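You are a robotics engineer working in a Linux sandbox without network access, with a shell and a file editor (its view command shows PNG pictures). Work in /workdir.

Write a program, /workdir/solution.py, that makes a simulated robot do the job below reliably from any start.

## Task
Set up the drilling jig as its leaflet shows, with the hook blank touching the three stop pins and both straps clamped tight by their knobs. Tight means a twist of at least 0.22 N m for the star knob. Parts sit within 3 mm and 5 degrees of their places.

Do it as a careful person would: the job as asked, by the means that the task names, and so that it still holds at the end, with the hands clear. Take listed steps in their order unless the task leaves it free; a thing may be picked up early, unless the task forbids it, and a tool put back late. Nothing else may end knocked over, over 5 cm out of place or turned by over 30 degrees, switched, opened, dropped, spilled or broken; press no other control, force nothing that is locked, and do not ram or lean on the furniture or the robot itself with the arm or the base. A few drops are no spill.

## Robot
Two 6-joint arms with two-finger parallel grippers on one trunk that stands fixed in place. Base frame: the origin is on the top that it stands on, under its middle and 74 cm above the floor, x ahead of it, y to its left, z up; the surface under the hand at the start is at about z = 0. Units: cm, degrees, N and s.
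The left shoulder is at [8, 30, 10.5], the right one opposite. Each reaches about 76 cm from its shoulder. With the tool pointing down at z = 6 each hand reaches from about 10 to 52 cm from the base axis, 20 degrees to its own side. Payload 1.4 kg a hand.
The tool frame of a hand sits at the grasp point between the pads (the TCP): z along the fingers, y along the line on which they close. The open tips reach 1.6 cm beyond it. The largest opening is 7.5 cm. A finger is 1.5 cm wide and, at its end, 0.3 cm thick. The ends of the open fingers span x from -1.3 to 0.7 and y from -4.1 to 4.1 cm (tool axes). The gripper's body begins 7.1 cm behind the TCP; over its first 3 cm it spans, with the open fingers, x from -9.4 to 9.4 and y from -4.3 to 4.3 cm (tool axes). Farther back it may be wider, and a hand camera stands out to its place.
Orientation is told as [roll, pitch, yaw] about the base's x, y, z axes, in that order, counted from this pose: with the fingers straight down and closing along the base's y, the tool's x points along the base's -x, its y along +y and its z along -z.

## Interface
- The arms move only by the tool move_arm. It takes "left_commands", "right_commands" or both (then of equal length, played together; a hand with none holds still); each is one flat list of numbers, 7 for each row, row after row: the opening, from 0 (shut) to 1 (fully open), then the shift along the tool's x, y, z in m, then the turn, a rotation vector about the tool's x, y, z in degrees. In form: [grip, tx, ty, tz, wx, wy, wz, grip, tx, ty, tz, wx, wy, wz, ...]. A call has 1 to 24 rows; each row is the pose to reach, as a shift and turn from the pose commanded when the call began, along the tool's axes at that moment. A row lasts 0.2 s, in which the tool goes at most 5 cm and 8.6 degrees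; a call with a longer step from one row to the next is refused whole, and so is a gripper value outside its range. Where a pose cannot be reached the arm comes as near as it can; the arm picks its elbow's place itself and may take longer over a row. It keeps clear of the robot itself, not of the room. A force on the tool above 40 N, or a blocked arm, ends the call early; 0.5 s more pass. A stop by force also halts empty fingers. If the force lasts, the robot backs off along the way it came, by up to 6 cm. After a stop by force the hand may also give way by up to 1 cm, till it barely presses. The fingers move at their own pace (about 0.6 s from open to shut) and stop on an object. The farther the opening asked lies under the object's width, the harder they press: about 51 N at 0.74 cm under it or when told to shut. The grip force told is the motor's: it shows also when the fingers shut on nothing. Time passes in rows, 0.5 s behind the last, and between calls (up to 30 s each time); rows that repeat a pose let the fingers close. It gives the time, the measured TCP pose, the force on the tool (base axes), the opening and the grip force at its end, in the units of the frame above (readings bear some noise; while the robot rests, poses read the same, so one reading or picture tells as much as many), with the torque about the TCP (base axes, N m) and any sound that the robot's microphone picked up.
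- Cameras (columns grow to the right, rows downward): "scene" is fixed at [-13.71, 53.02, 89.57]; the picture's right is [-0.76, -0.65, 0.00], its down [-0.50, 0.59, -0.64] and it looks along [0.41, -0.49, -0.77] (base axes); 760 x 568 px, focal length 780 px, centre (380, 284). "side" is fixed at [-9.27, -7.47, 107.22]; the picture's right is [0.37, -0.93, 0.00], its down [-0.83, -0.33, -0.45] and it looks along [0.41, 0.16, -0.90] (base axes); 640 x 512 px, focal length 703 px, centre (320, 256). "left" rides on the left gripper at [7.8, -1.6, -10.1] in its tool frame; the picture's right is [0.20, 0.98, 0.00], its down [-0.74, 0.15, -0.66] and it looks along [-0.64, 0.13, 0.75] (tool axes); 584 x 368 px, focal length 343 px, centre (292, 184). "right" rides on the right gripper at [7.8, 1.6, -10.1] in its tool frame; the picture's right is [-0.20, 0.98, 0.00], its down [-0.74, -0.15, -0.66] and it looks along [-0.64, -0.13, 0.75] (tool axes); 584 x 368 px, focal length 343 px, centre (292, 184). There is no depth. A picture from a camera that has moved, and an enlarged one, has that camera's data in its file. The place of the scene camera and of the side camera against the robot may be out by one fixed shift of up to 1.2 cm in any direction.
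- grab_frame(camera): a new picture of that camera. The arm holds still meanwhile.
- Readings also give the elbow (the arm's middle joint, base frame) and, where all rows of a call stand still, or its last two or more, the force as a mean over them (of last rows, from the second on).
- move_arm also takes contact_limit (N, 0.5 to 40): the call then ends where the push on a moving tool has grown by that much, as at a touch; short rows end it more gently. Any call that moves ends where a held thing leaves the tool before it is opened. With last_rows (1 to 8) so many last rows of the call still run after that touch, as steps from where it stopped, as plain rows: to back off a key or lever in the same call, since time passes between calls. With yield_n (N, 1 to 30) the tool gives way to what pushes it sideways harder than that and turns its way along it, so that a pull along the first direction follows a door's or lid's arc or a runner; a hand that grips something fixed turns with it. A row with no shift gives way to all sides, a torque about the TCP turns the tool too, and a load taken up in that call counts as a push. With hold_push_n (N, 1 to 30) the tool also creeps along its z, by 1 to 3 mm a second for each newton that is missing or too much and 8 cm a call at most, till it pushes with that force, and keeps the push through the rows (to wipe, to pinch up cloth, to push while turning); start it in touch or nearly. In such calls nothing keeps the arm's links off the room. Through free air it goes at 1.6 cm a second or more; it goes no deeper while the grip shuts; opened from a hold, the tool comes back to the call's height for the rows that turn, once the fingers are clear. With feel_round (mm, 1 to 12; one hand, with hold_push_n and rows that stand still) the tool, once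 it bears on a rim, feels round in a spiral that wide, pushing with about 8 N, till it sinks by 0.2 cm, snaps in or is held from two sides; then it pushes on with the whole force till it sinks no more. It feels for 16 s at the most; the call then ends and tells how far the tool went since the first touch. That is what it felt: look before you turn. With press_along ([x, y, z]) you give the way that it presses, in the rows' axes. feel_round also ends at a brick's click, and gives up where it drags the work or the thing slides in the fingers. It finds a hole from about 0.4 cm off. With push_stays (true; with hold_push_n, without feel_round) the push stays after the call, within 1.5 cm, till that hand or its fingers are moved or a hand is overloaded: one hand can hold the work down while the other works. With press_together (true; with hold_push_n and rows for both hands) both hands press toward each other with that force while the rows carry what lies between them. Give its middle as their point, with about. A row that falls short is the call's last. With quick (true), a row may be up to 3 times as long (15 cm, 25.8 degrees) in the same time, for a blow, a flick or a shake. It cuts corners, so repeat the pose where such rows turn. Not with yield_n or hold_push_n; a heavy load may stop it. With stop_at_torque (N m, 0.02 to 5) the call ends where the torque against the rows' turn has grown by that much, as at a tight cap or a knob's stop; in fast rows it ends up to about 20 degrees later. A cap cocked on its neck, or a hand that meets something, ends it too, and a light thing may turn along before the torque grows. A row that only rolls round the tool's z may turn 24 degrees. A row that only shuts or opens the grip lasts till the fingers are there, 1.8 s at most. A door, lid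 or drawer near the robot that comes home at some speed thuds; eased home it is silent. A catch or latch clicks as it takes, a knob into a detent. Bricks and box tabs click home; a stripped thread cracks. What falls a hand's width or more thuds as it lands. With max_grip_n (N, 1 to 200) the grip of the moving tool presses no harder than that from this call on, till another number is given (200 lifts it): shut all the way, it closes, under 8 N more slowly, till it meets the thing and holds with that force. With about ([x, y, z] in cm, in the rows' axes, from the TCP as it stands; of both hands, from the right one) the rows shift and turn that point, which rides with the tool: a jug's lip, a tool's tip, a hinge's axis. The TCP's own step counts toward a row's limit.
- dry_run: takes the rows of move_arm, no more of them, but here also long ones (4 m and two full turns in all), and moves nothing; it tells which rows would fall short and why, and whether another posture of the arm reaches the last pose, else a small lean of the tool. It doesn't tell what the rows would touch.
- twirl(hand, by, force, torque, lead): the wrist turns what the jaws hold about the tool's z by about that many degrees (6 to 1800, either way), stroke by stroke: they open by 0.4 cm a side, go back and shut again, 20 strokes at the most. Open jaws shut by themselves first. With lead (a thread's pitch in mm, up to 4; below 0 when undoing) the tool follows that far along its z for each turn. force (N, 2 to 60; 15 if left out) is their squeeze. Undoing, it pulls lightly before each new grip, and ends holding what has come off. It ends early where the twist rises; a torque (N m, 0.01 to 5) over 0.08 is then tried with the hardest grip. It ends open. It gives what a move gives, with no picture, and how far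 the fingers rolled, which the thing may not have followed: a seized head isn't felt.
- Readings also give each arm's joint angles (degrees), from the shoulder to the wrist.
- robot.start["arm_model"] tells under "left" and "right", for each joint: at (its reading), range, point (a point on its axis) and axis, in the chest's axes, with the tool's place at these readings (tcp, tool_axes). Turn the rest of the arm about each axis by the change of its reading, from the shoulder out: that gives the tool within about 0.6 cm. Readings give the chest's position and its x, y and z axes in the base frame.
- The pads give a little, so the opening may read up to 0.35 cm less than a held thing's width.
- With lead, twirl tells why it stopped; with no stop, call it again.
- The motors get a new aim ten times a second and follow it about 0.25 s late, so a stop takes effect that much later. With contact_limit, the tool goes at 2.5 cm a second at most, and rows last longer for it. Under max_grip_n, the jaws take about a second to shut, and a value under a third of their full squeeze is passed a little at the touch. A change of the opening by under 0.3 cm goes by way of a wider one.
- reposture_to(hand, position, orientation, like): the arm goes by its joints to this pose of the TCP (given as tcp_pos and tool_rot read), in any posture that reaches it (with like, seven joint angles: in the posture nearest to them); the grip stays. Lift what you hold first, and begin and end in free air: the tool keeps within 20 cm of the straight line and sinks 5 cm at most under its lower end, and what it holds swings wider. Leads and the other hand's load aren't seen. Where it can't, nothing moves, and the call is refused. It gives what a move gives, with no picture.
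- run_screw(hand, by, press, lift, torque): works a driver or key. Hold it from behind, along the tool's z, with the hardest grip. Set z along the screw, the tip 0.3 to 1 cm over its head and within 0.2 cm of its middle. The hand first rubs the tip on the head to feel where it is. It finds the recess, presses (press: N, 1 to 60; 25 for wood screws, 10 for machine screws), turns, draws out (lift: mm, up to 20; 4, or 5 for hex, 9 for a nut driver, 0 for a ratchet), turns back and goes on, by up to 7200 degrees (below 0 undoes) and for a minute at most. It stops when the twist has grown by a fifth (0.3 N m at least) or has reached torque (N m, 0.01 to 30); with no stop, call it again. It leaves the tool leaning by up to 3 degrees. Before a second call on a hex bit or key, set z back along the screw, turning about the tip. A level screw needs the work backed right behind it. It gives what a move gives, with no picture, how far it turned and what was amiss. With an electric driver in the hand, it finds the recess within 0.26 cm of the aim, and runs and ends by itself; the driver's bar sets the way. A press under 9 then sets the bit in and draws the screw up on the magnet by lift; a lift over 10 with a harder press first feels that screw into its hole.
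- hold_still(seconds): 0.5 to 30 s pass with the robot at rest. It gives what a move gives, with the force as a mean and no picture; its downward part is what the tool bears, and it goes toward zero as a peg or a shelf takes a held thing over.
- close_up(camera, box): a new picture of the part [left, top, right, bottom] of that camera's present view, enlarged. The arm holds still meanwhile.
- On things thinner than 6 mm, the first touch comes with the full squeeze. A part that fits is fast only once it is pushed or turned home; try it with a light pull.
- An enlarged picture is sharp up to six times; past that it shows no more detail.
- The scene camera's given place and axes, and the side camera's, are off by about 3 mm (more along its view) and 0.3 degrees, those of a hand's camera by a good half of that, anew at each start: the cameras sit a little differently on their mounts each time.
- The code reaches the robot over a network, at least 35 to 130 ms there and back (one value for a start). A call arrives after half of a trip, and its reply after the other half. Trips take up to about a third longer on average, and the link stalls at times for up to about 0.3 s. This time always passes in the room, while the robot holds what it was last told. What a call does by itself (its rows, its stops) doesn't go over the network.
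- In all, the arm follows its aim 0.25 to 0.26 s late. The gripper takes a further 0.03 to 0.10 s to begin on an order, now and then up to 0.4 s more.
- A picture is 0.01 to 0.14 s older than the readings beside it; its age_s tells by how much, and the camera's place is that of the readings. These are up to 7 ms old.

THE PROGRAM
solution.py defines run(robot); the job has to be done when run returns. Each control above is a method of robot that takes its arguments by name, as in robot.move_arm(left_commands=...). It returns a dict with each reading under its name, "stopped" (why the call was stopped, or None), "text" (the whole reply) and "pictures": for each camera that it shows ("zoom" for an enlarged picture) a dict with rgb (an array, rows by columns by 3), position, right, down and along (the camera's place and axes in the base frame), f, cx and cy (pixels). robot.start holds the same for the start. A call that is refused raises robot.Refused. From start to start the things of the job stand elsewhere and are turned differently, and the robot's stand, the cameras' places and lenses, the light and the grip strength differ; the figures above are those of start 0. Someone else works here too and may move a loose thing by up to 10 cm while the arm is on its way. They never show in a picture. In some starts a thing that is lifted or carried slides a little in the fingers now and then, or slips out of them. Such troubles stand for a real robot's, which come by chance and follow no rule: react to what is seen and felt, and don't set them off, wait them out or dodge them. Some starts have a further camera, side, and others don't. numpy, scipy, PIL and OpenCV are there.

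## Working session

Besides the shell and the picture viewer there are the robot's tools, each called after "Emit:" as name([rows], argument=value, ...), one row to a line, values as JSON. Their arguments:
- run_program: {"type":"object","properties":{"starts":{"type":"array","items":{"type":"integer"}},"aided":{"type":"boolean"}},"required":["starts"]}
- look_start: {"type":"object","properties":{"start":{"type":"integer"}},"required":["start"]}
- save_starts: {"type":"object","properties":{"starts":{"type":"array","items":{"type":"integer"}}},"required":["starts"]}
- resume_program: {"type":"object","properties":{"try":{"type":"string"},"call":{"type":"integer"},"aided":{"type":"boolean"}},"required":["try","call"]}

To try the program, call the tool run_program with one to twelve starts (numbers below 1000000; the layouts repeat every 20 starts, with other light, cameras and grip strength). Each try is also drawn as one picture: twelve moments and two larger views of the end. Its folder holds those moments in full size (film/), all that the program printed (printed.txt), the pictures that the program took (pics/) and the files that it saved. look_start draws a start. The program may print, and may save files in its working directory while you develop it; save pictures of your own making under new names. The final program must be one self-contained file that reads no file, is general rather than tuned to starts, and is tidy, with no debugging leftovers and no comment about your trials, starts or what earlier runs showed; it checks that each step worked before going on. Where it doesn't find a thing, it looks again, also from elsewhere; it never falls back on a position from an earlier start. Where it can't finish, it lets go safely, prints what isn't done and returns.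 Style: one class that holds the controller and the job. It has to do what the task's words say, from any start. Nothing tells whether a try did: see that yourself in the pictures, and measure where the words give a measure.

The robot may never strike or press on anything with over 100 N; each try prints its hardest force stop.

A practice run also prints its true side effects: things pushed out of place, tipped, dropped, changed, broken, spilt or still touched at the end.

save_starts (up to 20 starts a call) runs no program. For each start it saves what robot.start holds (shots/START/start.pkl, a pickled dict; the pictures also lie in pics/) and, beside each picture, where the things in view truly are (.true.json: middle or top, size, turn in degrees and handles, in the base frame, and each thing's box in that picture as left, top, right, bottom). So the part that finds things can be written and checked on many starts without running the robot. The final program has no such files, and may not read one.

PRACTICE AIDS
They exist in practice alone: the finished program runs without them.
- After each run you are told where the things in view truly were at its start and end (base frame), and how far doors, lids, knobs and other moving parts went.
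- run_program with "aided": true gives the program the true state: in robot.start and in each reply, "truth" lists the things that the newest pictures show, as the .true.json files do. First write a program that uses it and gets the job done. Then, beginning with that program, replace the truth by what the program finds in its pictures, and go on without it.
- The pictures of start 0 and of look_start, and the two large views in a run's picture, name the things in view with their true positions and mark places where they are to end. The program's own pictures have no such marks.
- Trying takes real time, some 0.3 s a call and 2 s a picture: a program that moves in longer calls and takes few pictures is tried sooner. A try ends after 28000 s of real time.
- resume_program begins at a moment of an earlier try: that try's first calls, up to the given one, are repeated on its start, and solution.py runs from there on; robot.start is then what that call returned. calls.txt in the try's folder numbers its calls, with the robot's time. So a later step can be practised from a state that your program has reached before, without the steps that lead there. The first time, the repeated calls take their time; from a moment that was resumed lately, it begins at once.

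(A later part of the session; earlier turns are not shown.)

```bash
cd /workdir; cat src/d_job.py src/e_plan.py
```

```text
# ---------------------------------------------------------------- the job

# How each part is held: its mass, its width between the pads, how high the fingertips stay over its underside,
# the hand's yaws on it and offsets along it, the turn after which it looks the same, how far it is
# lifted straight, and how deep it goes into (or over) what takes it. A push is planned like a grasp.
GRIPS = {kind: Record(mass=mass, width=width, tip=tip, yaws=yaws, offsets=offsets, period=period, rise=rise, depth=depth)
         for kind, mass, width, tip, yaws, offsets, period, rise, depth in [
             ("pin", 0.03, 1.0, 2.55, [0], [0], 15, 1.7, 1.15),
             ("blank", 0.11, 5.5, 0.45, [90], [0, 0.8, -1], 180, 0.3, 3.0),
             ("template", 0.1, 5.8, 0.04, [90, -90], [0, 1.5, -1.5], 360, 0.5, 1.42),
             ("small bush", 0.03, 1.76, 0.8, [0], [0], 15, 0.3, 0.58),
             ("large bush", 0.05, 2.26, 0.8, [0], [0], 15, 0.3, 0.58),
             ("block", 0.5, 5.08, 0.8, [0], [0, 1], 180, 0.3, 0.73),
             ("strap", 0.2, 2.2, 0.1, [0], [0, 1.2, 2.4], 180, 0.5, 2.2),
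             ("knob", 0.02, 3.8, 0.25, [0], [0], 60, 1.8, 0.4),
             ("push", 0.0, -1.4, 0.5, [0], [0], 180, 2.0, 0.0)]}
# The ways a part can lie on level ground: its pose there, the height of its top and the turn after which it looks the same.
LIES = {kind: [Record(frame=pose(place, turn(Y * tilt)), height=height, period=period) for place, tilt, height, period in ways]
        for kind, ways in {
            "pin": [((0, 0, 0), 0, 4.5, 1), ((-2.25, 0, 0.5), 90, 1.0, 180)],
            "blank": [((0, 0, 0), 0, 1.87, 180)],
            "template": [((0, 0, 0), 0, 0.56, 360)],
            "small bush": [((0, 0, 0), 0, 1.9, 1), ((-1.2, 0, 0.88), 90, 1.76, 360), ((0, 0, 1.9), 180, 1.9, 1)],
            "large bush": [((0, 0, 0), 0, 1.9, 1), ((-1.2, 0, 1.13), 90, 2.26, 360), ((0, 0, 1.9), 180, 1.9, 1)],
            "block": [((0, 0, 0), 0, 2.51, 180)],
            "strap": [((0, 0, 0), 0, 1.0, 180)],
            "knob": [((0, 0, 0), 0, 2.4, 60), ((0, 0, 2.4), 180, 2.4, 60)]}.items()}
PINCH, FINGERTIP = np.array([-0.1, 0.0, 0.9]), np.array([(0.59, 0, 1.56), (-0.71, 0, 1.56)])
FULL_OPENING, STROKE_OPENING = 7.5, 6.2
# The wrist's reading (N m) at which a knob counts as tight; it leaves room for the joint's own friction.
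KNOB_TWIST = 0.65
STEPS = ("stop pins in their holes", "blank against the pins", "template over the front pins", "bushes in the template",
         "heel blocks on their pegs", "straps over the studs", "knobs tight")
# A small detour before each peck makes every joint take up its play on the same side.
DETOUR = np.array([0.45, 0.0, 0.0, 0.3, -0.5, 0.5])


class Trouble(Exception):
    """A step did not go as planned."""


class JigJob:
    """Controls both arms and sets up the jig. Places are told in the base frame, anchored on the plate."""

    def __init__(self, robot):
        self.robot, self.shapes = robot, {"board": board_shape(), "plate": plate_shape(), **part_shapes()}
        self.skins = {kind: np.vstack([skin_of(corners, 0.7) for corners in self.shapes[kind].corners]) for kind in LIES}
        self.fingers = {side: finger_shape(side) for side in (-1, 1)}
        self.finger_skins = {side: np.vstack([skin_of(corners, spacing) for corners, spacing
                                              in zip(shape.corners, (0.45, 0.8, 1.8, 1.8))])
                             for side, shape in self.fingers.items()}
        self.arms = [self.new_arm("left", -1), self.new_arm("right", 1)]
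        self.things, self.fixtures, self.missing, self.ruled_out = [], [], [], []
        self.room_cameras = [camera for camera in ("scene", "side") if camera in robot.start["pictures"]]
        self.note(robot.start)
        for arm in self.arms:
            arm.aim, arm.opening = arm.posture, min(arm.width, FULL_OPENING)
            self.doubt_aim(arm)

    @staticmethod
    def new_arm(hand, side):
        """An arm's state: error is what its readings are out by, traits scale its friction and its sag."""
        palm = palm_shape(side)
        return Record(hand=hand, side=side, mount=camera_mount(side), palm=palm, posture=None, held=None, parked=False,
                      palm_skin=np.vstack([skin_of(corners, 1.5) for corners in palm.corners]),
                      error=np.zeros(len(ERROR_SIZES)), doubt=np.diag(ERROR_SIZES ** 2),
                      traits=np.ones(12), lag_doubt=np.diag([0.0] * 6 + [0.25 ** 2] * 6 + [0.4 ** 2] * 6))

    def other(self, arm):
        return self.arms[arm is self.arms[0]]

    # ------------------------------------------------------------ where the hands are

    def note(self, reply):
        """Takes in the readings of a reply."""
        for arm in self.arms:
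            turned = Rotation.from_euler("xyz", reply[arm.hand + "_tool_rot"], degrees=True).as_matrix()
            posture = posture_for(arm.hand, pose(reply[arm.hand + "_tcp_pos"], turned @ FINGERS_DOWN))
            if arm.posture is not None:
                self.forget_play(arm, np.exp(-np.abs(posture - arm.posture) / 3))
            arm.posture, arm.width = posture, reply[arm.hand + "_grip_width"]
            arm.force, arm.torque = (np.array(reply[f"{arm.hand}_wrist_{name}"]) for name in ("force", "torque"))

    @staticmethod
    def forget_play(arm, kept):
        kept = np.r_[np.ones(len(ERROR_SIZES) - 6), np.broadcast_to(kept, 6)]
        arm.error = arm.error * kept
        arm.doubt = arm.doubt * np.outer(kept, kept) + np.diag((1 - kept ** 2) * ERROR_SIZES ** 2)

    @staticmethod
    def tool(arm, posture=None):
        """Where the tool truly is, in the present posture or another."""
        chain = linkage(arm.hand, arm.posture if posture is None else posture)
        return nudged(chain.tool, error_effects(chain) @ arm.error)

    def posture_at(self, arm, tool, rounds=2):
        """The posture that truly puts the tool there."""
        reading, posture = tool, posture_for(arm.hand, tool)
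        for _ in range(rounds):
            reading = nudged(reading, step_between(self.tool(arm, posture), tool))
            posture = posture_for(arm.hand, reading)
        return posture

    def posture_near(self, arm, tool):
        """Like posture_at, but the tool leans outward as far as its reach calls for."""
        side = unit(cross(Z, tool[:3, 3] - ARM_FOOT[arm.hand]))
        for lean in range(50):
            posture = self.posture_at(arm, nudged(tool, np.r_[0, 0, 0, -lean * side]))
            if slack_of(posture) > 0.7:
                return posture
        raise Trouble("a pose is out of reach")

    # ------------------------------------------------------------ how the soft joints follow their aim

    @staticmethod
    def lag_effects(arm, posture, ways):
        """How far the aim has to lead joints that last moved these ways, for one unit of each trait."""
        sag = np.zeros(6)
        if arm.held:
            chain = linkage(arm.hand, posture)
            sag = sag_of(chain, GRIPS[arm.held.kind].mass, (chain.tool @ arm.held.hold)[:3, 3])
        return np.c_[np.diag(friction_of(posture) * ways), np.diag(-sag)]

    @staticmethod
    def doubt_aim(arm, share=1.0):
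        """Allows for the commanded pose not being where it is thought to be, as after a stop."""
        carrier = step_carrier(-linkage(arm.hand, arm.posture).tool[:3, 3])
        arm.lag_doubt[:6, :6] += share ** 2 * carrier @ np.linalg.inv(spread(0.4, 0.6)) @ carrier.T

    def learn_lag(self, arm, ways, runs):
        """Learns the commanded pose and the traits from where the joints came to rest in free air."""
        chain = linkage(arm.hand, arm.posture)
        to_joints = np.linalg.inv(error_effects(chain)[:, :6])
        effects = np.c_[-to_joints @ step_carrier(chain.tool[:3, 3]), self.lag_effects(arm, arm.posture, ways)]
        miss = arm.aim - arm.posture - effects[:, 6:] @ arm.traits
        noise = to_joints @ np.linalg.inv(spread(0.07, 0.1)) @ to_joints.T
        noise += np.diag(0.09 ** 2 + (runs < 0.3) * friction_of(arm.posture) ** 2)
        surprise = miss @ np.linalg.solve(effects @ arm.lag_doubt @ effects.T + noise, miss)
        self.doubt_aim(arm, 1.0 if surprise > 30 else 0.04)
        gain = arm.lag_doubt @ effects.T @ np.linalg.inv(effects @ arm.lag_doubt @ effects.T + noise)
        change = gain @ miss
        arm.aim, arm.traits = arm.aim - effects[:, :6] @ change[:6], np.clip(arm.traits + change[6:], 0.2, 2.5)
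        arm.lag_doubt = arm.lag_doubt - gain @ effects @ arm.lag_doubt

    # ------------------------------------------------------------ moving

    def send(self, arm, aims, opening=None, **options):
        """Plays the aims as rows. Returns why the last call was stopped, or None."""
        arm.opening = arm.opening if opening is None else float(np.clip(opening, 0, FULL_OPENING))
        arm.parked, limit = False, 3 if options.get("quick") else 1
        aims = [row for a, b in zip([arm.aim] + aims, aims)
                for row in np.linspace(a, b, int(way_length(arm.hand, a, b) / (4.3 * limit)) + 2)[1:]]
        for first in range(0, len(aims), 24):
            back, rows, spin = inverse(linkage(arm.hand, arm.aim).tool), [], np.zeros(3)
            for aim in aims[first:first + 24]:
                step = back @ linkage(arm.hand, aim).tool
                last, spin = spin, turn_vector(step)
                spin = spin - 360 * unit(spin) if np.linalg.norm(spin - last) > 180 else spin
                rows += [arm.opening / FULL_OPENING, *step[:3, 3] / 100, *spin]
            reply = self.robot.move_arm(**{arm.hand + "_commands": [float(value) for value in rows]}, **options)
            self.note(reply)
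            arm.aim = arm.posture if reply["stopped"] else aim
            if arm.held and arm.width < GRIPS[arm.held.kind].width - 0.6:
                part, arm.held.frame, arm.held = arm.held, self.held_frame(arm), None
                self.doubt_aim(arm)
                self.lose(part, "has slipped out of the fingers")
            if reply["stopped"]:
                self.doubt_aim(arm)
                break
        return reply["stopped"]

    @staticmethod
    def rows_along(arm, knots, pace):
        """Postures through the knots, at most pace cm apart, eased at both ends."""
        knots = np.array(knots)
        marks = np.cumsum([0] + [way_length(arm.hand, a, b) + 1e-6 for a, b in zip(knots[:-1], knots[1:])])
        count = int(marks[-1] / pace * 1.3) + 1
        share = np.arange(1, count + 1) / count
        share -= 0.3 * np.sin(2 * np.pi * share) / (2 * np.pi)
        return list(np.array([np.interp(share * marks[-1], marks, column) for column in knots.T]).T)

    def follow(self, arm, legs, opening=None, pace=3.0, wait=0, free=True, **options):
        """Moves along legs of knots, after wait rows for the fingers; the aim leads by friction and sag."""
        aims, last, resting, ways, runs = [arm.aim] * wait, arm.posture, arm.posture, np.zeros(6), np.zeros(6)
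        for knots, pace in zip(legs, np.broadcast_to(pace, len(legs))):
            for last in self.rows_along(arm, [last] + list(knots), pace):
                step = np.where(np.abs(last - resting) > 0.05, last - resting, 0)
                runs = runs * (step * ways >= 0) + np.abs(step)
                ways, resting = np.where(step, np.sign(step), ways), resting + step
                aims.append(np.clip(last + self.lag_effects(arm, last, ways) @ arm.traits, JOINT_LOW, JOINT_HIGH))
        stopped = self.send(arm, aims, opening, **options)
        if free and not stopped:
            self.learn_lag(arm, ways, runs)
        return stopped

    def line(self, arm, start, end):
        """Knots on the straight way between two poses of the tool."""
        step = step_between(start, end)
        count = int(np.linalg.norm(step[:3]) / 1.5) + 1
        return [self.posture_near(arm, nudged(start, step * (index + 1) / count)) for index in range(count)]

    def shift(self, arm, *tools, pace=1.2, **options):
        """Moves the tool straight through poses near by."""
        starts = (self.tool(arm), *tools)
        return self.follow(arm, [self.line(arm, a, b) for a, b in zip(starts, tools)], pace=pace, **options)

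    def relax(self, arm):
        """Takes the aim back to where the arm is, so that it stops pushing."""
        self.send(arm, [arm.posture])

    def settle(self, arm, tool, across, height):
        """Corrects the tool's pose till it rests this near to the one asked."""
        for _ in range(3):
            miss = step_between(self.tool(arm), tool)
            if np.linalg.norm(miss[:2]) > across or abs(miss[2]) > height or np.linalg.norm(miss[3:]) > 1.2:
                self.shift(arm, tool, pace=0.4)

    def obstacles(self, *spared):
        held = [arm.held for arm in self.arms]
        return obstacles_of([thing for thing in self.fixtures + self.things
                             if not any(thing is other for other in (*spared, *held))])

    def hand_points(self, arm, opening, load=None):
        """Points all over the hand and its load, in the tool's frame."""
        points = [arm.palm_skin] + [skin + Y * side * opening / 2 for side, skin in self.finger_skins.items()]
        return np.vstack(points + ([carry(load.hold, self.skins[load.kind])] if load else []))

    def gap(self, arm, posture, points, obstacles):
        """The least distance of the hand and the arm from everything else in this posture."""
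        chain = linkage(arm.hand, posture)
        tool = nudged(chain.tool, error_effects(chain) @ arm.error)
        balls, radii = arm_balls(chain)
        balls, points = balls + tool[:3, 3] - chain.tool[:3, 3], carry(tool, points)
        others, sizes = arm_balls(linkage(self.other(arm).hand, self.other(arm).rest))
        others, sizes = np.vstack([others, balls[:10]]), np.r_[sizes + 2, radii[:10]]
        to_hand = np.linalg.norm(points[::5, None] - others, axis=2) - sizes
        to_arm = np.linalg.norm(balls[10:, None] - others[:-10], axis=2) - sizes[:-10] - radii[10:, None]
        return min(gap_to(obstacles, points), gap_to(obstacles, balls[6:], radii[6:] + 0.5), to_hand.min(), to_arm.min())

    def travel(self, arm, goal, opening=None):
        """Takes the tool up, across and down to a pose, by the lowest way that is clear."""
        start, obstacles = self.tool(arm), self.obstacles()
        points = self.hand_points(arm, max(arm.width, opening or 0), arm.held)
        far = np.linalg.norm(goal[:2, 3] - start[:2, 3]) > 4
        best, lowest = Record(gap=-9), 4.4 + start[2, 3] - carry(start, points)[:, 2].min() if far else 0
        for height in [lowest] + [height for height in (6, 8, 10, 12, 14, 16, 19) if height > lowest + 0.5]:
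            tops = [lifted(end, max(0, height - end[2, 3])) for end in (start, goal)]
            try:
                up, down = self.line(arm, start, tops[0]), self.line(arm, tops[1], goal)
                over = self.posture_near(arm, tops[1])
            except Trouble:
                continue
            drawn_in = [np.r_[end[0], arm.rest[1:5], end[5]] for end in (up[-1], over)]
            for across in ([over], drawn_in + [over]):
                way = up[-1:] + self.rows_along(arm, up[-1:] + across, 1.8)
                gap = min(self.gap(arm, posture, points, obstacles) for posture in way)
                gap -= 0.5 * (len(across) > 1 and height < 12)
                if gap > best.gap + 0.1:
                    best = Record(gap=gap, legs=[up, across, down])
                if best.gap > 1.3:
                    break
            if best.gap > 1.3:
                break
        if best.gap < 0.3:
            raise Trouble("there is no clear way for the arm")
        stopped = self.follow(arm, best.legs, opening, (3.0, 3.4, 2.4))
        if stopped:
            raise Trouble(f"the arm was stopped on its way: {stopped}")

    def approach(self, arm, goal, opening=None):
        """Travels to the pose, or to above it where the hand's place is too unsure for so close a way. Returns the rise."""
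        self.park(self.other(arm))
        obstacles, points = self.obstacles(), self.hand_points(arm, opening or arm.width, arm.held)
        effects = error_effects(linkage(arm.hand, self.posture_near(arm, goal)))[:3]
        margin = min(0.4 + 2.5 * np.sqrt(np.linalg.eigvalsh(effects @ arm.doubt @ effects.T)[-1]), 2.9)
        rise = next((rise for rise in (0, 1.5, 3, 4.5)
                     if self.gap(arm, self.posture_near(arm, lifted(goal, rise)), points, obstacles) > margin), 6)
        self.travel(arm, lifted(goal, rise), opening)
        return rise

    def park(self, arm):
        if not arm.parked:
            self.travel(arm, self.tool(arm, arm.rest))
            arm.parked = True

    @staticmethod
    def folded(arm, swing):
        return np.r_[swing, posture_for(arm.hand, lifted(pose(ARM_FOOT[arm.hand] + 22 * X), 4) @ tool_pose(0))[1:]]

    def choose_rests(self):
        """Gives each arm a drawn-in posture, swung as far out of the way as the room allows."""
        obstacles = self.obstacles()
        for arm in self.arms:
            for swing in range(60, -1, -5):
                arm.rest = self.folded(arm, -arm.side * swing)
                balls, radii = arm_balls(linkage(arm.hand, arm.rest))
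                if gap_to(obstacles, balls[6:], radii[6:], 6) >= 5:
                    break

    # ------------------------------------------------------------ seeing with the hands

    def hand_view(self, arm):
        view = view_of(self.robot.grab_frame(camera=arm.hand)["pictures"][arm.hand])
        view.camera = arm.hand
        self.place_view(arm, view, self.tool(arm))
        return view

    def hand_solids(self, arm):
        """The gripper's body and its fingers, with their frames in the tool's."""
        return [(Record(solids=arm.palm.solids[:1]), np.eye(4))] + [(shape, pose(Y * side * arm.width / 2))
                                                                    for side, shape in self.fingers.items()]

    def place_view(self, arm, view, tool):
        view.tool, view.frame = tool, tool @ arm.mount
        view.blinds = [(shape, tool @ frame, 0.1) for shape, frame in self.hand_solids(arm)]

    def calibrate_camera(self, arm):
        """Finds how the hand's camera sits on its mount from the open fingers in its picture."""
        view = self.hand_view(arm)
        view.frame, view.blinds = arm.mount, []
        fingers = [Record(shape=shape, frame=pose(Y * side * arm.width / 2)) for side, shape in self.fingers.items()]
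        result = fit(view, fingers, [], {}, (arm.mount, arm.mount, spread(0.13, 0.2)), (6, 4, 2.5, 1.5, 1, 0.8))
        if result.total > 0.5:
            arm.mount = view.frame

    def look(self, arm, loose=(), view=None):
        """Fits a picture of the hand's camera to the known things, and learns where the hand truly is.

        loose lists (thing, information) for things whose poses are fitted along. Each thing is left
        with the support it found. Returns the view, whose tool is the hand's true pose.
        """
        view = view or self.hand_view(arm)
        expected, effects = self.tool(arm), error_effects(linkage(arm.hand, arm.posture))
        doubt = effects @ arm.doubt @ effects.T + np.linalg.inv(spread(0.02, 0.08))
        things = [thing for thing in self.things if thing is not arm.held]
        frames = [thing.frame for thing in things]
        priors = {0: (self.plate.frame, spread((0.06, 0.06, 0.01), (0.01, 0.01, 0.15)))}
        priors.update({number: (thing.frame, information) for number, thing in enumerate(things)
                       for other, information in loose if thing is other})

        def begin_at(tool):
            self.place_view(arm, view, tool)
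            if arm.held:
                view.blinds.append((arm.held.shape, tool @ arm.held.hold, 0.12))
            for thing, frame in zip(things, frames):
                thing.frame = frame

        def attempt(tool, widths):
            begin_at(tool)
            result = fit(view, things, things, priors, (tool, expected, np.linalg.inv(doubt)), widths)
            result.frames, result.merit = [thing.frame for thing in things], result.total - result.cost / 300
            return result

        unsure = np.sqrt(np.trace(doubt[3:, 3:])) > 1.0
        results = [attempt(expected, (4, 2, 1.2, 0.8))]
        if unsure or results[0].merit < 0.45:
            begin_at(expected)
            results += [attempt(frame @ inverse(arm.mount), (6, 3, 1.5, 0.8))
                        for frame in camera_guesses(view, things, 60 if unsure else 21)]
        result = max(results, key=lambda result: result.merit)
        view.sure = result.merit > (0.3 if result.amount.sum() > 25 else 0.6)
        for number, thing in enumerate(things):
            thing.frame = result.frames[number] if view.sure else frames[number]
            thing.support, thing.shown = result.share[number] * view.sure, result.amount[number]
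        if view.sure:
            gain = arm.doubt @ effects.T @ np.linalg.inv(doubt)
            arm.error = arm.error + gain @ step_between(expected, result.pivot)
            arm.doubt = arm.doubt - gain @ (doubt - result.covariance[:6, :6]) @ gain.T
        self.place_view(arm, view, result.pivot if view.sure else expected)
        view.result = result
        return view

    # ------------------------------------------------------------ choosing hand and grasp

    @staticmethod
    def grasps(kind):
        """The ways to hold a part, as poses of the tool on it, the plainest first."""
        grip, found = GRIPS[kind], []
        for lean in (0, 7, 13, 19, 25, 30, -10):
            height = grip.tip + 0.66 * np.cos(np.radians(lean)) + 0.66 * abs(np.sin(np.radians(lean)))
            for yaw in grip.yaws:
                for offset in grip.offsets:
                    tool = flat_pose(0, 0, height, yaw) @ pose(-offset * X) @ tool_pose(0, lean) @ pose(-PINCH)
                    found.append(Record(tool=tool, lean=lean, cost=(lean / 11) ** 2 + abs(offset) * 0.4))
        return sorted(found, key=lambda grasp: grasp.cost)

    def stance(self, arm, kind, frame, grasp, rise, obstacles, rolls=(0,)):
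        """The best way for the arm to hold a part at frame with this grasp, or None.

        Its tool is the tool's pose told from frame, its spin the turn of the part that it goes with.
        """
        options, found = [], []
        for spin in range(0, 360, GRIPS[kind].period):
            for roll in rolls:
                tool = flat_pose(0, 0, 0, spin) @ grasp.tool @ pose(PINCH + Z * -abs(roll) / 25, turn(X * roll)) @ pose(-PINCH)
                high = self.posture_at(arm, lifted(frame @ tool, rise + 0.5), 1)
                low = self.posture_at(arm, lifted(frame @ tool, 0.3), 1) if slack_of(high) > 1.5 else high
                slack = min(slack_of(low), slack_of(high))
                if slack > 1.5:
                    cost = max(0, 6 - slack) * 0.4 + (low[5] / 80) ** 2 + abs(low[4]) / 30 + abs(roll) / 3
                    options.append(Record(cost=cost, tool=tool, spin=spin, posture=low))
        points = self.hand_points(arm, GRIPS[kind].width + 1.4)
        for option in sorted(options, key=lambda option: option.cost):
            if found and option.cost > min(other.cost for other in found):
                break
            gap = self.gap(arm, option.posture, points, obstacles)
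            if gap > 0.12:
                option.cost += max(0, 0.7 - gap) * 4
                found.append(option)
        return min(found, key=lambda option: option.cost, default=None)

    @staticmethod
    def stroke_tool(seat, spin):
        """The upright tool's pose round a knob whose stud rises from seat."""
        return seat @ flat_pose(0, 0, GRIPS["knob"].tip + 0.66, spin) @ tool_pose(0) @ pose(-PINCH)

    def stroke_stance(self, arm, seat, obstacles):
        """The longest clockwise stroke of the arm about a stud, from spin to last, or None."""
        points, best, run = self.hand_points(arm, STROKE_OPENING), [], []
        for spin in range(240, -241, -10):
            posture = self.posture_at(arm, self.stroke_tool(seat, spin), 1)
            free = abs(posture[5]) < 112 and slack_of(posture) > -1 and self.gap(arm, posture, points, obstacles) > 0.25
            run = run + [spin] if free else []
            best = max(best, run, key=len)
        return Record(spin=best[0], last=best[-1], cost=(24 - len(best)) / 2) if len(best) > 6 else None

    def best_leg(self, thing, start, end, final, known):
        """The cheapest single carry of the thing from start to end, or None. known keeps stances found."""
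        grip, obstacles, best = GRIPS[thing.kind], known.setdefault("obstacles", self.obstacles(thing)), None
        for number, grasp in enumerate(self.grasps(thing.kind)):
            if best and grasp.cost > best.cost or (final and thing.kind == "knob" and grasp.lean):
                break
            for arm in self.arms:
                keys = [(arm.hand, number, frame.tobytes(), role) for frame, role in ((start, "pick"), (end, "put"))]
                if keys[0] not in known:
                    rolls = (0, 7, -7, 14, -14) if thing.kind == "block" else (0,)
                    known[keys[0]] = self.stance(arm, thing.kind, start, grasp, grip.rise, obstacles, rolls)
                if known[keys[0]] and keys[1] not in known:
                    known[keys[1]] = (self.stroke_stance(arm, end, obstacles) if final and thing.kind == "knob" else
                                      self.stance(arm, thing.kind, end, grasp, grip.depth * final, obstacles))
                pick, put = known[keys[0]], known.get(keys[1])
                if pick and put and (best is None or grasp.cost + pick.cost + put.cost < best.cost):
                    best = Record(part=thing, arm=arm, grasp=grasp, pick=pick, put=put, end=end, final=final,
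                                  cost=grasp.cost + pick.cost + put.cost)
        return best

    def free_spots(self, thing, count=5):
        """Poses where the thing can be put down between the arms, clear of all else."""
        obstacles, spots = self.obstacles(thing), []
        body = self.skins[thing.kind] * (1, 1, 0) + Z * 0.6
        yaws = (0, 45, 90, 135) if GRIPS[thing.kind].period >= 180 else (0,)
        places = sorted(((x, y) for x in range(10, 40, 2) for y in range(-14, 15, 2)),
                        key=lambda place: np.hypot(place[0] - 14, abs(place[1]) + 20))
        for x, y in places:
            if all(np.hypot(x - spot[0, 3], y - spot[1, 3]) > 3.9 for spot in spots):
                for yaw in yaws:
                    frame = self.resting(thing.shape, x, y, flat_pose(0, 0, 0, yaw))
                    wide = np.vstack([carry(frame, body) + shift * 2.0 for shift in (X, -X, Y, -Y)])
                    if np.ptp(self.ground(wide)) == 0 and frame[2, 3] < 2 and gap_to(obstacles, wide) > 0.5:
                        spots.append(frame)
            if len({spot[:2, 3].tobytes() for spot in spots}) >= count:
                break
        return spots

    def plan(self, parts, goal):
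        """The next carry of one of the parts: to the goal, or to a spot from where a hand can take it there."""
        known = [{} for _ in parts]
        legs = [self.best_leg(part, part.frame, goal, True, stances) for part, stances in zip(parts, known)]
        best = min(filter(None, legs), key=lambda leg: leg.cost, default=None)
        least = best.cost if best else np.inf
        for part, stances in zip(parts, known):
            for spot in self.free_spots(part) if least > 7 else []:
                second = self.best_leg(part, spot, goal, True, stances)
                first = second and second.cost + 5 < least and self.best_leg(part, part.frame, spot, False, stances)
                if first and first.cost + second.cost + 5 < least:
                    best, least = first, first.cost + second.cost + 5
        if best is None:
            raise Trouble(f"no hand can take the {parts[0].kind} to its place")
        best.end = best.end @ flat_pose(0, 0, 0, best.put.spin)
        return best
```

```bash
cd /workdir; cat src/e_scene.py src/f_handle.py
```

```text
    # ------------------------------------------------------------ the scene

    def lay_out(self, frame):
        """Sets down the board, the plate and the parts that have rests on the board."""
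        self.board = Record(kind="board", shape=self.shapes["board"], frame=frame)
        self.plate = Record(kind="plate", shape=self.shapes["plate"], frame=frame)
        pole = new_shape(1)
        add_cylinder(pole, 0, 0, 6, 0, 90, 0)
        self.fixtures = [Record(shape=room_shape(), frame=frame), Record(shape=pole, frame=np.eye(4))]
        self.things = [self.board, self.plate]
        for kind, places, height, yaw in [("pin", PIN_RESTS, BOARD_TOP, 0), ("template", [TEMPLATE_REST], 2.2, 0),
                                          ("strap", STRAP_RESTS, 2.2, 90), ("knob", KNOB_RESTS, 2.0, 0)]:
            self.things += [self.new_part(kind, frame @ flat_pose(x, y, height, yaw)) for x, y in places]

    def new_part(self, kind, frame):
        return Record(kind=kind, shape=self.shapes[kind], frame=frame, placed=False)

    def on_plate(self, x, y, z=PLATE_TOP):
        return self.plate.frame @ flat_pose(x, y, z)

    def ground(self, points):
        """The height of the table, the board or the plate under each point."""
        x, y = carry(inverse(self.board.frame), points).T[:2]
        on_board, on_plate = (abs(x - 12.25) < 26) & (abs(y) < 43), (abs(x) < 10.25) & (abs(y) < 12)
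        return np.where(on_plate, PLATE_TOP, on_board * BOARD_TOP)

    def resting(self, shape, x, y, lie):
        """How a part that is posed as lie on level ground rests at this place, maybe aslant across the board's edge."""
        place = carry(inverse(self.board.frame), (x, y, 0))[:2] - (12.25, 0)
        axis = np.argmax(np.abs(place) - (26, 43))
        beyond, outward = abs(place[axis]) - (26, 43)[axis], self.board.frame[:3, axis] * np.sign(place[axis])
        corners = carry(lie, np.vstack(shape.corners))
        extent = (corners[corners[:, 2] < 0.2] @ outward).max()
        if beyond <= 0 or beyond >= extent or extent < 1.5:
            return flat_pose(x, y, self.ground((x, y, 0))) @ lie
        slope = np.arcsin(min(BOARD_TOP / (beyond + extent), 0.5))
        return pose((x, y, BOARD_TOP - beyond * np.tan(slope)), turn(cross(Z, outward) * np.degrees(slope))) @ lie

    # ------------------------------------------------------------ finding things

    def room_view(self, camera):
        """A picture of one of the room's cameras, with what the robot hides in it."""
        view = view_of(self.robot.grab_frame(camera=camera)["pictures"][camera])
        view.camera, body = camera, new_shape(1)
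        add_cylinder(body, 0, 0, 3, 0, 80, 0)
        for arm in self.arms:
            balls, radii = arm_balls(linkage(arm.hand, arm.posture))
            for ends in ((0, 2), (3, 9), (10, 11), (12, 18), (19, 20), (21, 23)):
                add_solid(body, np.vstack([balls[end] + 0.9 * radii[end] * BALL for end in ends]))
            view.blinds += [(shape, self.tool(arm) @ frame, 0.3) for shape, frame in self.hand_solids(arm)]
        view.blinds.append((body, np.eye(4), 0.0))
        return view

    def register(self, view, shift=0.8):
        """Corrects the place of a room's camera by the things it shows. Returns how well they fit."""
        pivot, told = self.plate.frame, view.frame
        best = Record(total=0.0, frame=told)
        for frame in [told] + camera_guesses(view, self.things, 15):
            view.frame, blinds = frame, view.blinds
            result = fit(view, self.things, self.things, {}, (frame @ inverse(told) @ pivot, pivot, spread(shift, 0.3)))
            view.blinds = blinds
            best = max(best, Record(total=result.total, frame=view.frame), key=lambda found: found.total)
        view.frame = best.frame
        return best.total

    def find_board(self, view):
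        """Returns the frame of the board as this view shows it, and how well it fits."""
        shifts = np.c_[grid_of(28, 0.7), np.zeros(81 * 81)]
        shifts, found = shifts[abs(shifts[:, 0]) < 16], []
        blur = max(1.0, round(0.5 * scale_at(view, 34 * X), 1))
        for yaw in range(-20, 21, 2):
            self.lay_out(flat_pose(34, 0, 0, yaw))
            scores = place_scores(view, self.things, shifts, blur, 400)
            found += [(scores[index], flat_pose(*shifts[index] + 34 * X, yaw)) for index in peaks_of(scores, shifts, 2, 2)]
        best, told = Record(total=0.0, frame=None), view.frame
        for _, frame in sorted(found, key=lambda guess: -guess[0])[:3]:
            self.lay_out(frame)
            blinds = view.blinds
            result = fit(view, self.things, self.things, {}, (frame, frame, spread((3, 3, 0.3), (0.2, 0.2, 3))))
            seen = frame @ inverse(result.pivot) @ frame
            view.frame, view.blinds = told, blinds
            if result.total > best.total:
                best = Record(total=result.total, frame=flat_pose(*seen[:2, 3], 0, yaw_of(seen)))
        return best

    def mask_known(self, view):
        """Blots out of the view what the known things and the robot account for."""
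        width, height = view.size
        pixels = np.stack(np.meshgrid(np.arange(1, width, 3), np.arange(1, height, 3)), axis=-1)
        low, high = (points_at(view, pixels.reshape(-1, 2), z + 0.05) for z in (BOARD_TOP, PLATE_TOP))
        points = np.where(self.ground(high)[:, None] == PLATE_TOP, high, low)
        mask = in_sight(view, points, self.things).reshape(pixels.shape[:2]).astype(np.uint8)
        mask = cv2.resize(cv2.erode(mask, np.ones((2, 2))), (width, height), interpolation=cv2.INTER_NEAREST)
        edges = visible_edges(view, self.things, self.things)
        for point, step in zip(edges.points, edges.steps):
            a, b = np.round(project(view, np.array([point - step, point + step]))).astype(int).tolist()
            cv2.line(mask, a, b, 0, 3)
        view.mask, view.maps = mask.astype(np.float32), {}

    def guesses(self, view, kind, lie, middle, reach, count):
        """The likeliest frames of a part that lies this way within reach of middle."""
        shape = self.shapes[kind]
        radius = np.linalg.norm(carry(lie.frame, np.vstack(shape.corners))[:, :2], axis=1).max()
        spacing = np.clip(0.14 * radius, 0.2, 0.6)
        spots = np.c_[grid_of(reach, spacing) + middle[:2], np.zeros((2 * int(reach / spacing) + 1) ** 2)]
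        local = carry(inverse(self.board.frame), spots)
        spots = spots[(spots[:, 0] > 4) & (local[:, 0] < 34) & (local[:, 1] > -60) & (local[:, 1] < 55)]
        spots[:, 2] = self.ground(spots)
        pixels = project(view, spots + Z * lie.height)
        spots = spots[in_picture(view, pixels, -radius * scale_at(view, middle) / 2)]
        if not len(spots):
            return []
        blur = max(0.7, round(0.7 * spacing * np.median(view.f / np.linalg.norm(spots - view.frame[:3, 3], axis=1)), 1))
        yaws = np.linspace(0, lie.period, max(1, int(np.radians(lie.period) * radius / spacing / 1.6)), endpoint=False)
        tiles = np.unique(spots[:, :2] // (view.frame[2, 3] / 4), axis=0, return_inverse=True)[1].ravel()
        scores = np.zeros((len(yaws), len(spots)))
        for tile in range(tiles.max() + 1):
            near = spots[tiles == tile]
            for row, yaw in enumerate(yaws):
                model = Record(shape=shape, frame=flat_pose(*near.mean(axis=0), yaw) @ lie.frame)
                scores[row, tiles == tile] = place_scores(view, [model], near - near.mean(axis=0), blur, 60)
        return [self.resting(shape, *spots[index, :2], flat_pose(0, 0, 0, yaws[scores[:, index].argmax()]) @ lie.frame)
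                for index in peaks_of(scores.max(axis=0), spots, 1.2, count)]

    def enlarged(self, view, part):
        """A closer picture of the part by the same camera; the view itself, if that shows it large enough."""
        pixels = project(view, carry(part.frame, np.vstack(part.shape.corners)))
        scale = scale_at(view, part.frame[:3, 3])
        half = max(((np.ptp(pixels, axis=0) + 4 * scale) / view.size).max(), scale / 22, 1 / 6) * view.size / 2
        if half[0] > 0.35 * view.size[0]:
            return view
        middle = np.clip((pixels.min(axis=0) + pixels.max(axis=0)) / 2, half, view.size - half)
        box = [int(edge) for edge in (*middle - half, *middle + half)]
        close = view_of(self.robot.close_up(camera=view.camera, box=box)["pictures"]["zoom"])
        close.frame, close.blinds = view.frame, view.blinds
        return close

    def confirm(self, view, part, widths):
        """Fits a part that may lie there. Returns the share of its edges that the view bears out."""
        things, aslant = self.things + [part], 0.5 < tilt_of(part.frame) % 90 < 89.5
        lying = spread(0.4, 4) if aslant else spread((0.5, 0.5, 0.06), (0.7, 0.7, 5))
        result = fit(view, [part], things, {0: (part.frame, lying)}, None, widths)
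        whole = visible_edges(view, [part], [part], whole=True).weights.sum()
        return result.share[0] * min(1, result.amount[0] / (0.55 * whole + 1e-9))

    def find(self, view, kind, frames):
        """The part of this kind that the view bears out best at one of the frames, with its support, or None."""
        parts = [self.new_part(kind, frame) for frame in frames]
        for part in parts:
            part.support, part.close = self.confirm(view, part, (3, 1.5, 0.8)), False
        parts = sorted(parts, key=lambda part: -part.support)[:3]
        for part in parts:
            if part.support > 0.4 and not any(other.support > 0.8 for other in parts if other.close):
                part.support, part.close = self.confirm(self.enlarged(view, part), part, (5, 2.5, 1.2, 0.8)), True
        return max((part for part in parts if part.close), key=lambda part: part.support, default=None)

    def lose(self, part, why):
        self.things = [thing for thing in self.things if thing is not part]
        self.missing.append(part)
        raise Trouble(f"the {part.kind} {why}")

    def sight_pose(self, arm, swing, radius):
        """A high pose from which the hand's camera looks down on what lies a little beyond radius."""
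        return flat_pose(*ARM_FOOT[arm.hand][:2], 15, swing) @ pose(np.clip(radius, 15, 38) * X) @ tool_pose(0)

    def hand_views(self, arm, sights):
        for swing, radius in sights:
            try:
                self.park(self.other(arm))
                self.travel(arm, self.sight_pose(arm, swing, radius), FULL_OPENING)
            except Trouble:
                continue
            view = self.look(arm)
            yield view, points_at(view, view.centre[None] * (1, 0.6), BOARD_TOP)[0], 24

    def room_views(self):
        for camera in self.room_cameras:
            view = self.room_view(camera)
            if self.register(view) > 0.35:
                yield view, self.plate.frame[:3, 3], 62

    def search_views(self, last):
        """Views, each with the middle and the reach of a search in it: near the last place first, then from elsewhere."""
        if last is None:
            yield from self.room_views()
        else:
            arm = min(self.arms, key=lambda arm: np.linalg.norm(last[:3, 3] - ARM_FOOT[arm.hand]) + 25 * arm.parked)
            x, y, _ = last[:3, 3] - ARM_FOOT[arm.hand]
            yield from self.hand_views(arm, [(np.degrees(np.arctan2(y, x)), np.hypot(x, y) + step) for step in (-3, -13)])
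        for arm in self.arms:
            self.park(arm)
        yield from self.room_views()
        for arm in self.arms[::-1]:
            swings = arm.side * np.array([-50, -15, 20, 55])
            yield from self.hand_views(arm, [(swing, 16) for swing in swings] + [(swing, 32) for swing in swings[::-1]])

    def search(self, likely=()):
        """Looks for the missing parts till all are found. likely lists (kind, frame) to try besides the open ground."""
        for view, middle, reach in self.search_views(self.missing[0].frame) if self.missing else ():
            for part in list(self.missing):
                self.mask_known(view)
                lies = LIES[part.kind] if part.frame is not None else LIES[part.kind][:1]
                frames = [frame for lie in lies for frame in self.guesses(view, part.kind, lie, middle, reach, 6)]
                frames += [frame for kind, frame in likely if kind == part.kind] + [part.frame] * (part.frame is not None)
                if view.camera in self.room_cameras:
                    frames = [frame for frame in frames if not any(
                        kind == part.kind and np.linalg.norm(frame[:3, 3] - place) < 1.5 for kind, place in self.ruled_out)]
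                found = self.find(view, part.kind, frames)
                if found and found.support > 0.62:
                    part.frame = found.frame
                    self.things.append(part)
                    self.missing = [other for other in self.missing if other is not part]
            if not self.missing:
                return
        if self.missing:
            raise Trouble(f"the {self.missing[0].kind} is nowhere to be seen")

    def survey(self):
        """Finds the board and the loose parts, and where the hands truly are."""
        for _ in range(2):
            found = max((self.find_board(self.room_view(camera)) for camera in self.room_cameras), key=lambda one: one.total)
            if found.total > 0.45:
                break
            for arm in self.arms:
                self.follow(arm, [[self.folded(arm, arm.posture[0])]])
        else:
            self.things = []
            raise Trouble("the jig is nowhere to be seen")
        self.lay_out(found.frame)
        self.choose_rests()
        for arm in self.arms:
            self.calibrate_camera(arm)
            self.look(arm)
        self.missing = [self.new_part(kind, None) for kind in ("blank", "block", "block", "large bush", "small bush")]
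        self.search()

    # ------------------------------------------------------------ handling parts

    def held_frame(self, arm):
        return self.tool(arm) @ arm.held.hold

    def inspect(self, arm, part, information=None):
        """Fits the pose of a part that lies before the hand, and makes sure that it is there."""
        if information is None:
            information = spread((0.3, 0.3, 0.03), (0.4, 0.4, 4)) if tilt_of(part.frame) < 3 else spread(0.3, 4)
        frame = part.frame
        self.look(arm, [(part, information)])
        if part.support < 0.5:
            part.frame = frame
            self.ruled_out.append((part.kind, frame[:3, 3]))
            self.lose(part, "is not where it was")

    def fit_held(self, arm, view, hold, play):
        """Fits the held part's pose in the hand. It can slide along the pads and pivot between them."""
        thing, carrier = arm.held, step_carrier(hold[:3, 3] - PINCH)
        pivot = play * min(1.2, 3 / np.abs(self.skins[thing.kind]).max())
        doubt = carrier @ np.linalg.inv(spread((0.06 * play, 0.03, 0.06 * play), (0.4, pivot, 0.4))) @ carrier.T
        tool, model = view.tool, Record(shape=thing.shape, frame=hold)
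        others = [Record(shape=other.shape, frame=inverse(tool) @ other.frame) for other in self.things if other is not thing]
        self.place_view(arm, view, np.eye(4))
        result = fit(view, [model], others + [model], {0: (hold, np.linalg.inv(doubt))}, None,
                     (3, 1.5, 0.8) if play <= 1 else (8, 5, 3, 1.5, 0.8))
        self.place_view(arm, view, tool)
        return Record(hold=model.frame, support=result.share[0])

    def watch(self, arm, fresh=False):
        """Looks at the surroundings, and at how the part sits in the hand."""
        thing, view = arm.held, self.look(arm)
        kept = self.fit_held(arm, view, thing.hold, 1.0 if fresh else 0.05)
        if kept.support < 0.8:
            down = view.tool[2, :3] * -1
            slid = max((self.fit_held(arm, view, pose(down * drop) @ thing.hold, 6) for drop in (0, 0.5, 1.0)),
                       key=lambda found: found.support)
            kept = slid if slid.support > kept.support + 0.17 else kept
        thing.hold, thing.support = kept.hold, kept.support

    def pick(self, leg):
        arm, part, grip = leg.arm, leg.part, GRIPS[leg.part.kind]
        over = top_of(part.shape) - grip.tip + 0.6
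        self.approach(arm, lifted(part.frame @ leg.pick.tool, over + 1.2), grip.width + 1.6)
        self.inspect(arm, part)
        self.shift(arm, lifted(part.frame @ leg.pick.tool, over), part.frame @ leg.pick.tool, pace=1.0)
        self.inspect(arm, part)
        self.settle(arm, part.frame @ leg.pick.tool, 0.16, 0.13)
        self.send(arm, [arm.aim], 0, max_grip_n=200)
        if abs(arm.width - grip.width + 0.1) > 0.35:
            self.shift(arm, lifted(self.tool(arm), over + 1.2), opening=max(arm.width, grip.width) + 1.6, wait=2)
            self.lose(part, "did not come between the fingers")
        part.frame = part.frame @ flat_pose(0, 0, 0, leg.pick.spin)
        planned, found = inverse(leg.grasp.tool), inverse(self.tool(arm)) @ part.frame
        arm.held, arm.leg, part.hold = part, leg, nudged(planned, step_between(planned, found) * (1, 0, 1, 0, 1, 0))
        on_jig = self.ground(part.frame[:3, 3]) == PLATE_TOP
        self.shift(arm, lifted(self.tool(arm), max(grip.rise, grip.depth * on_jig) + 0.9), pace=0.8)
        self.forget_play(arm, 0.3)
        self.watch(arm, fresh=True)

    def peck(self, arm, frame):
        """Lifts the held part and brings it straight down on frame, with a light push."""
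        hold, now = inverse(arm.held.hold), self.held_frame(arm)
        up, over = (self.posture_near(arm, lifted(place, frame[2, 3] + 0.45 - place[2, 3]) @ hold) for place in (now, frame))
        legs = [[up if now[2, 3] < frame[2, 3] + 0.3 else over], [over + DETOUR], [over],
                self.line(arm, lifted(frame, 0.45) @ hold, lifted(frame, -0.45) @ hold)]
        return self.follow(arm, legs, pace=(0.7, 0.9, 0.9, 0.3), free=False)

    def enter(self, arm, goal):
        """Pecks about till the held part finds its hole, or its peg, and takes it down to the goal."""
        depth = GRIPS[arm.held.kind].depth
        entry, spots = lifted(goal, depth), grid_of(0.6, 0.03)
        odds, drift, touches = (1 + (spots ** 2).sum(axis=1) / 0.03) ** -2.5, np.zeros(2), [0.0]
        for count in range(36):
            offset = spots[cv2.GaussianBlur(odds.reshape(41, 41), (0, 0), 2.5).argmax()]
            rim, twist = np.median(touches[-5:]), (0, 0.6, -0.6)[count % 3] * (count > 8)
            self.peck(arm, nudged(entry, np.r_[offset - drift, rim, 0, 0, twist]))
            landed = step_between(entry, self.held_frame(arm))
            if landed[2] < rim - 0.13 and self.lower(arm, goal) < rim + 0.35 * depth:
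                return
            touches.append(landed[2])
            odds *= 1 - 0.85 * np.exp(-0.5 * ((spots - landed[:2]) ** 2).sum(axis=1) / 0.06 ** 2)
            drift += np.clip(landed[:2] - offset, -0.3, 0.3) * max(0.25, 0.6 / (count + 1))
            if count % 6 == 3:
                self.watch(arm)
        raise Trouble(f"the {arm.held.kind} does not go in")

    def lower(self, arm, goal):
        """Takes the held part straight down to the goal's height. Returns how far it stays above it."""
        push = 0.7
        while push < 1.3:
            now = self.held_frame(arm)
            height = max(now[2, 3] - push, goal[2, 3] - push / 3)
            self.shift(arm, pose((*now[:2, 3], height), goal[:3, :3]) @ inverse(arm.held.hold), pace=0.35, free=False)
            left = self.held_frame(arm)[2, 3] - goal[2, 3]
            if left < 0.1:
                break
            push += 0.4 * (now[2, 3] - goal[2, 3] - left < 0.1)
        return left

    def let_go(self, arm, relax=True):
        """Opens the fingers and takes them up, clear of the part."""
        part = arm.held
        part.frame = self.held_frame(arm)
        if relax:
            self.relax(arm)
        if carry(inverse(part.hold), FINGERTIP)[:, 2].min() < 0.08 and part.kind == "template":
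            self.shift(arm, lifted(self.tool(arm), 0.2), pace=0.3, free=False)
        arm.held = None
        self.forget_play(arm, 0.3)
        clear = lifted(self.tool(arm), top_of(part.shape) - GRIPS[part.kind].tip + 1.2)
        self.shift(arm, clear, opening=arm.width + 1.5, wait=2, pace=1.0)

    def carry_on(self, arm):
        """Takes the held part to just above the end of its leg."""
        leg = arm.leg
        over = lifted(leg.end, GRIPS[leg.part.kind].depth * leg.final + 1.4)
        rise = self.approach(arm, over @ inverse(leg.part.hold))
        self.watch(arm)
        if rise > 2:
            self.shift(arm, over @ inverse(leg.part.hold))
            self.watch(arm)

    def bring(self, kind, goal):
        """Gets a part of this kind into a hand above the goal, by way of the other hand if need be. Returns that arm."""
        for _ in range(3):
            if not any(arm.held for arm in self.arms):
                self.pick(self.plan(self.spare(kind), goal))
            arm = next(arm for arm in self.arms if arm.held)
            self.carry_on(arm)
            if arm.leg.final:
                return arm
            self.put_down(arm)
        raise Trouble(f"no hand can take the {kind} to its place")

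    def spare(self, kind):
        return [thing for thing in self.things if thing.kind == kind and not thing.placed]

    def set_on(self, arm, frame):
        """Brings the held part down on a flat place."""
        hold = inverse(arm.held.hold)
        self.shift(arm, lifted(frame, max(0.5, self.held_frame(arm)[2, 3] - frame[2, 3] - 0.6)) @ hold,
                   lifted(frame, 0.5) @ hold, pace=0.5)
        self.settle(arm, lifted(frame, 0.5) @ hold, 0.17, 0.3)
        if self.lower(arm, frame) > 0.5:
            raise Trouble(f"something is in the way of the {arm.held.kind}")

    def put_down(self, arm):
        self.set_on(arm, arm.leg.end)
        self.let_go(arm)
        arm.leg.part.frame[2, 3] = arm.leg.end[2, 3]
        self.inspect(arm, arm.leg.part)

    def set_aside(self, arm):
        """Puts the held part down on a free spot."""
        leg, obstacles = arm.leg, self.obstacles()
        for spot in self.free_spots(leg.part, 12):
            stance = self.stance(arm, leg.part.kind, spot, leg.grasp, 0, obstacles)
            if stance:
                leg.end, leg.final = spot @ flat_pose(0, 0, 0, stance.spin), False
                self.carry_on(arm)
                return self.put_down(arm)
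        raise Trouble(f"there is no free spot for the {leg.part.kind}")
```

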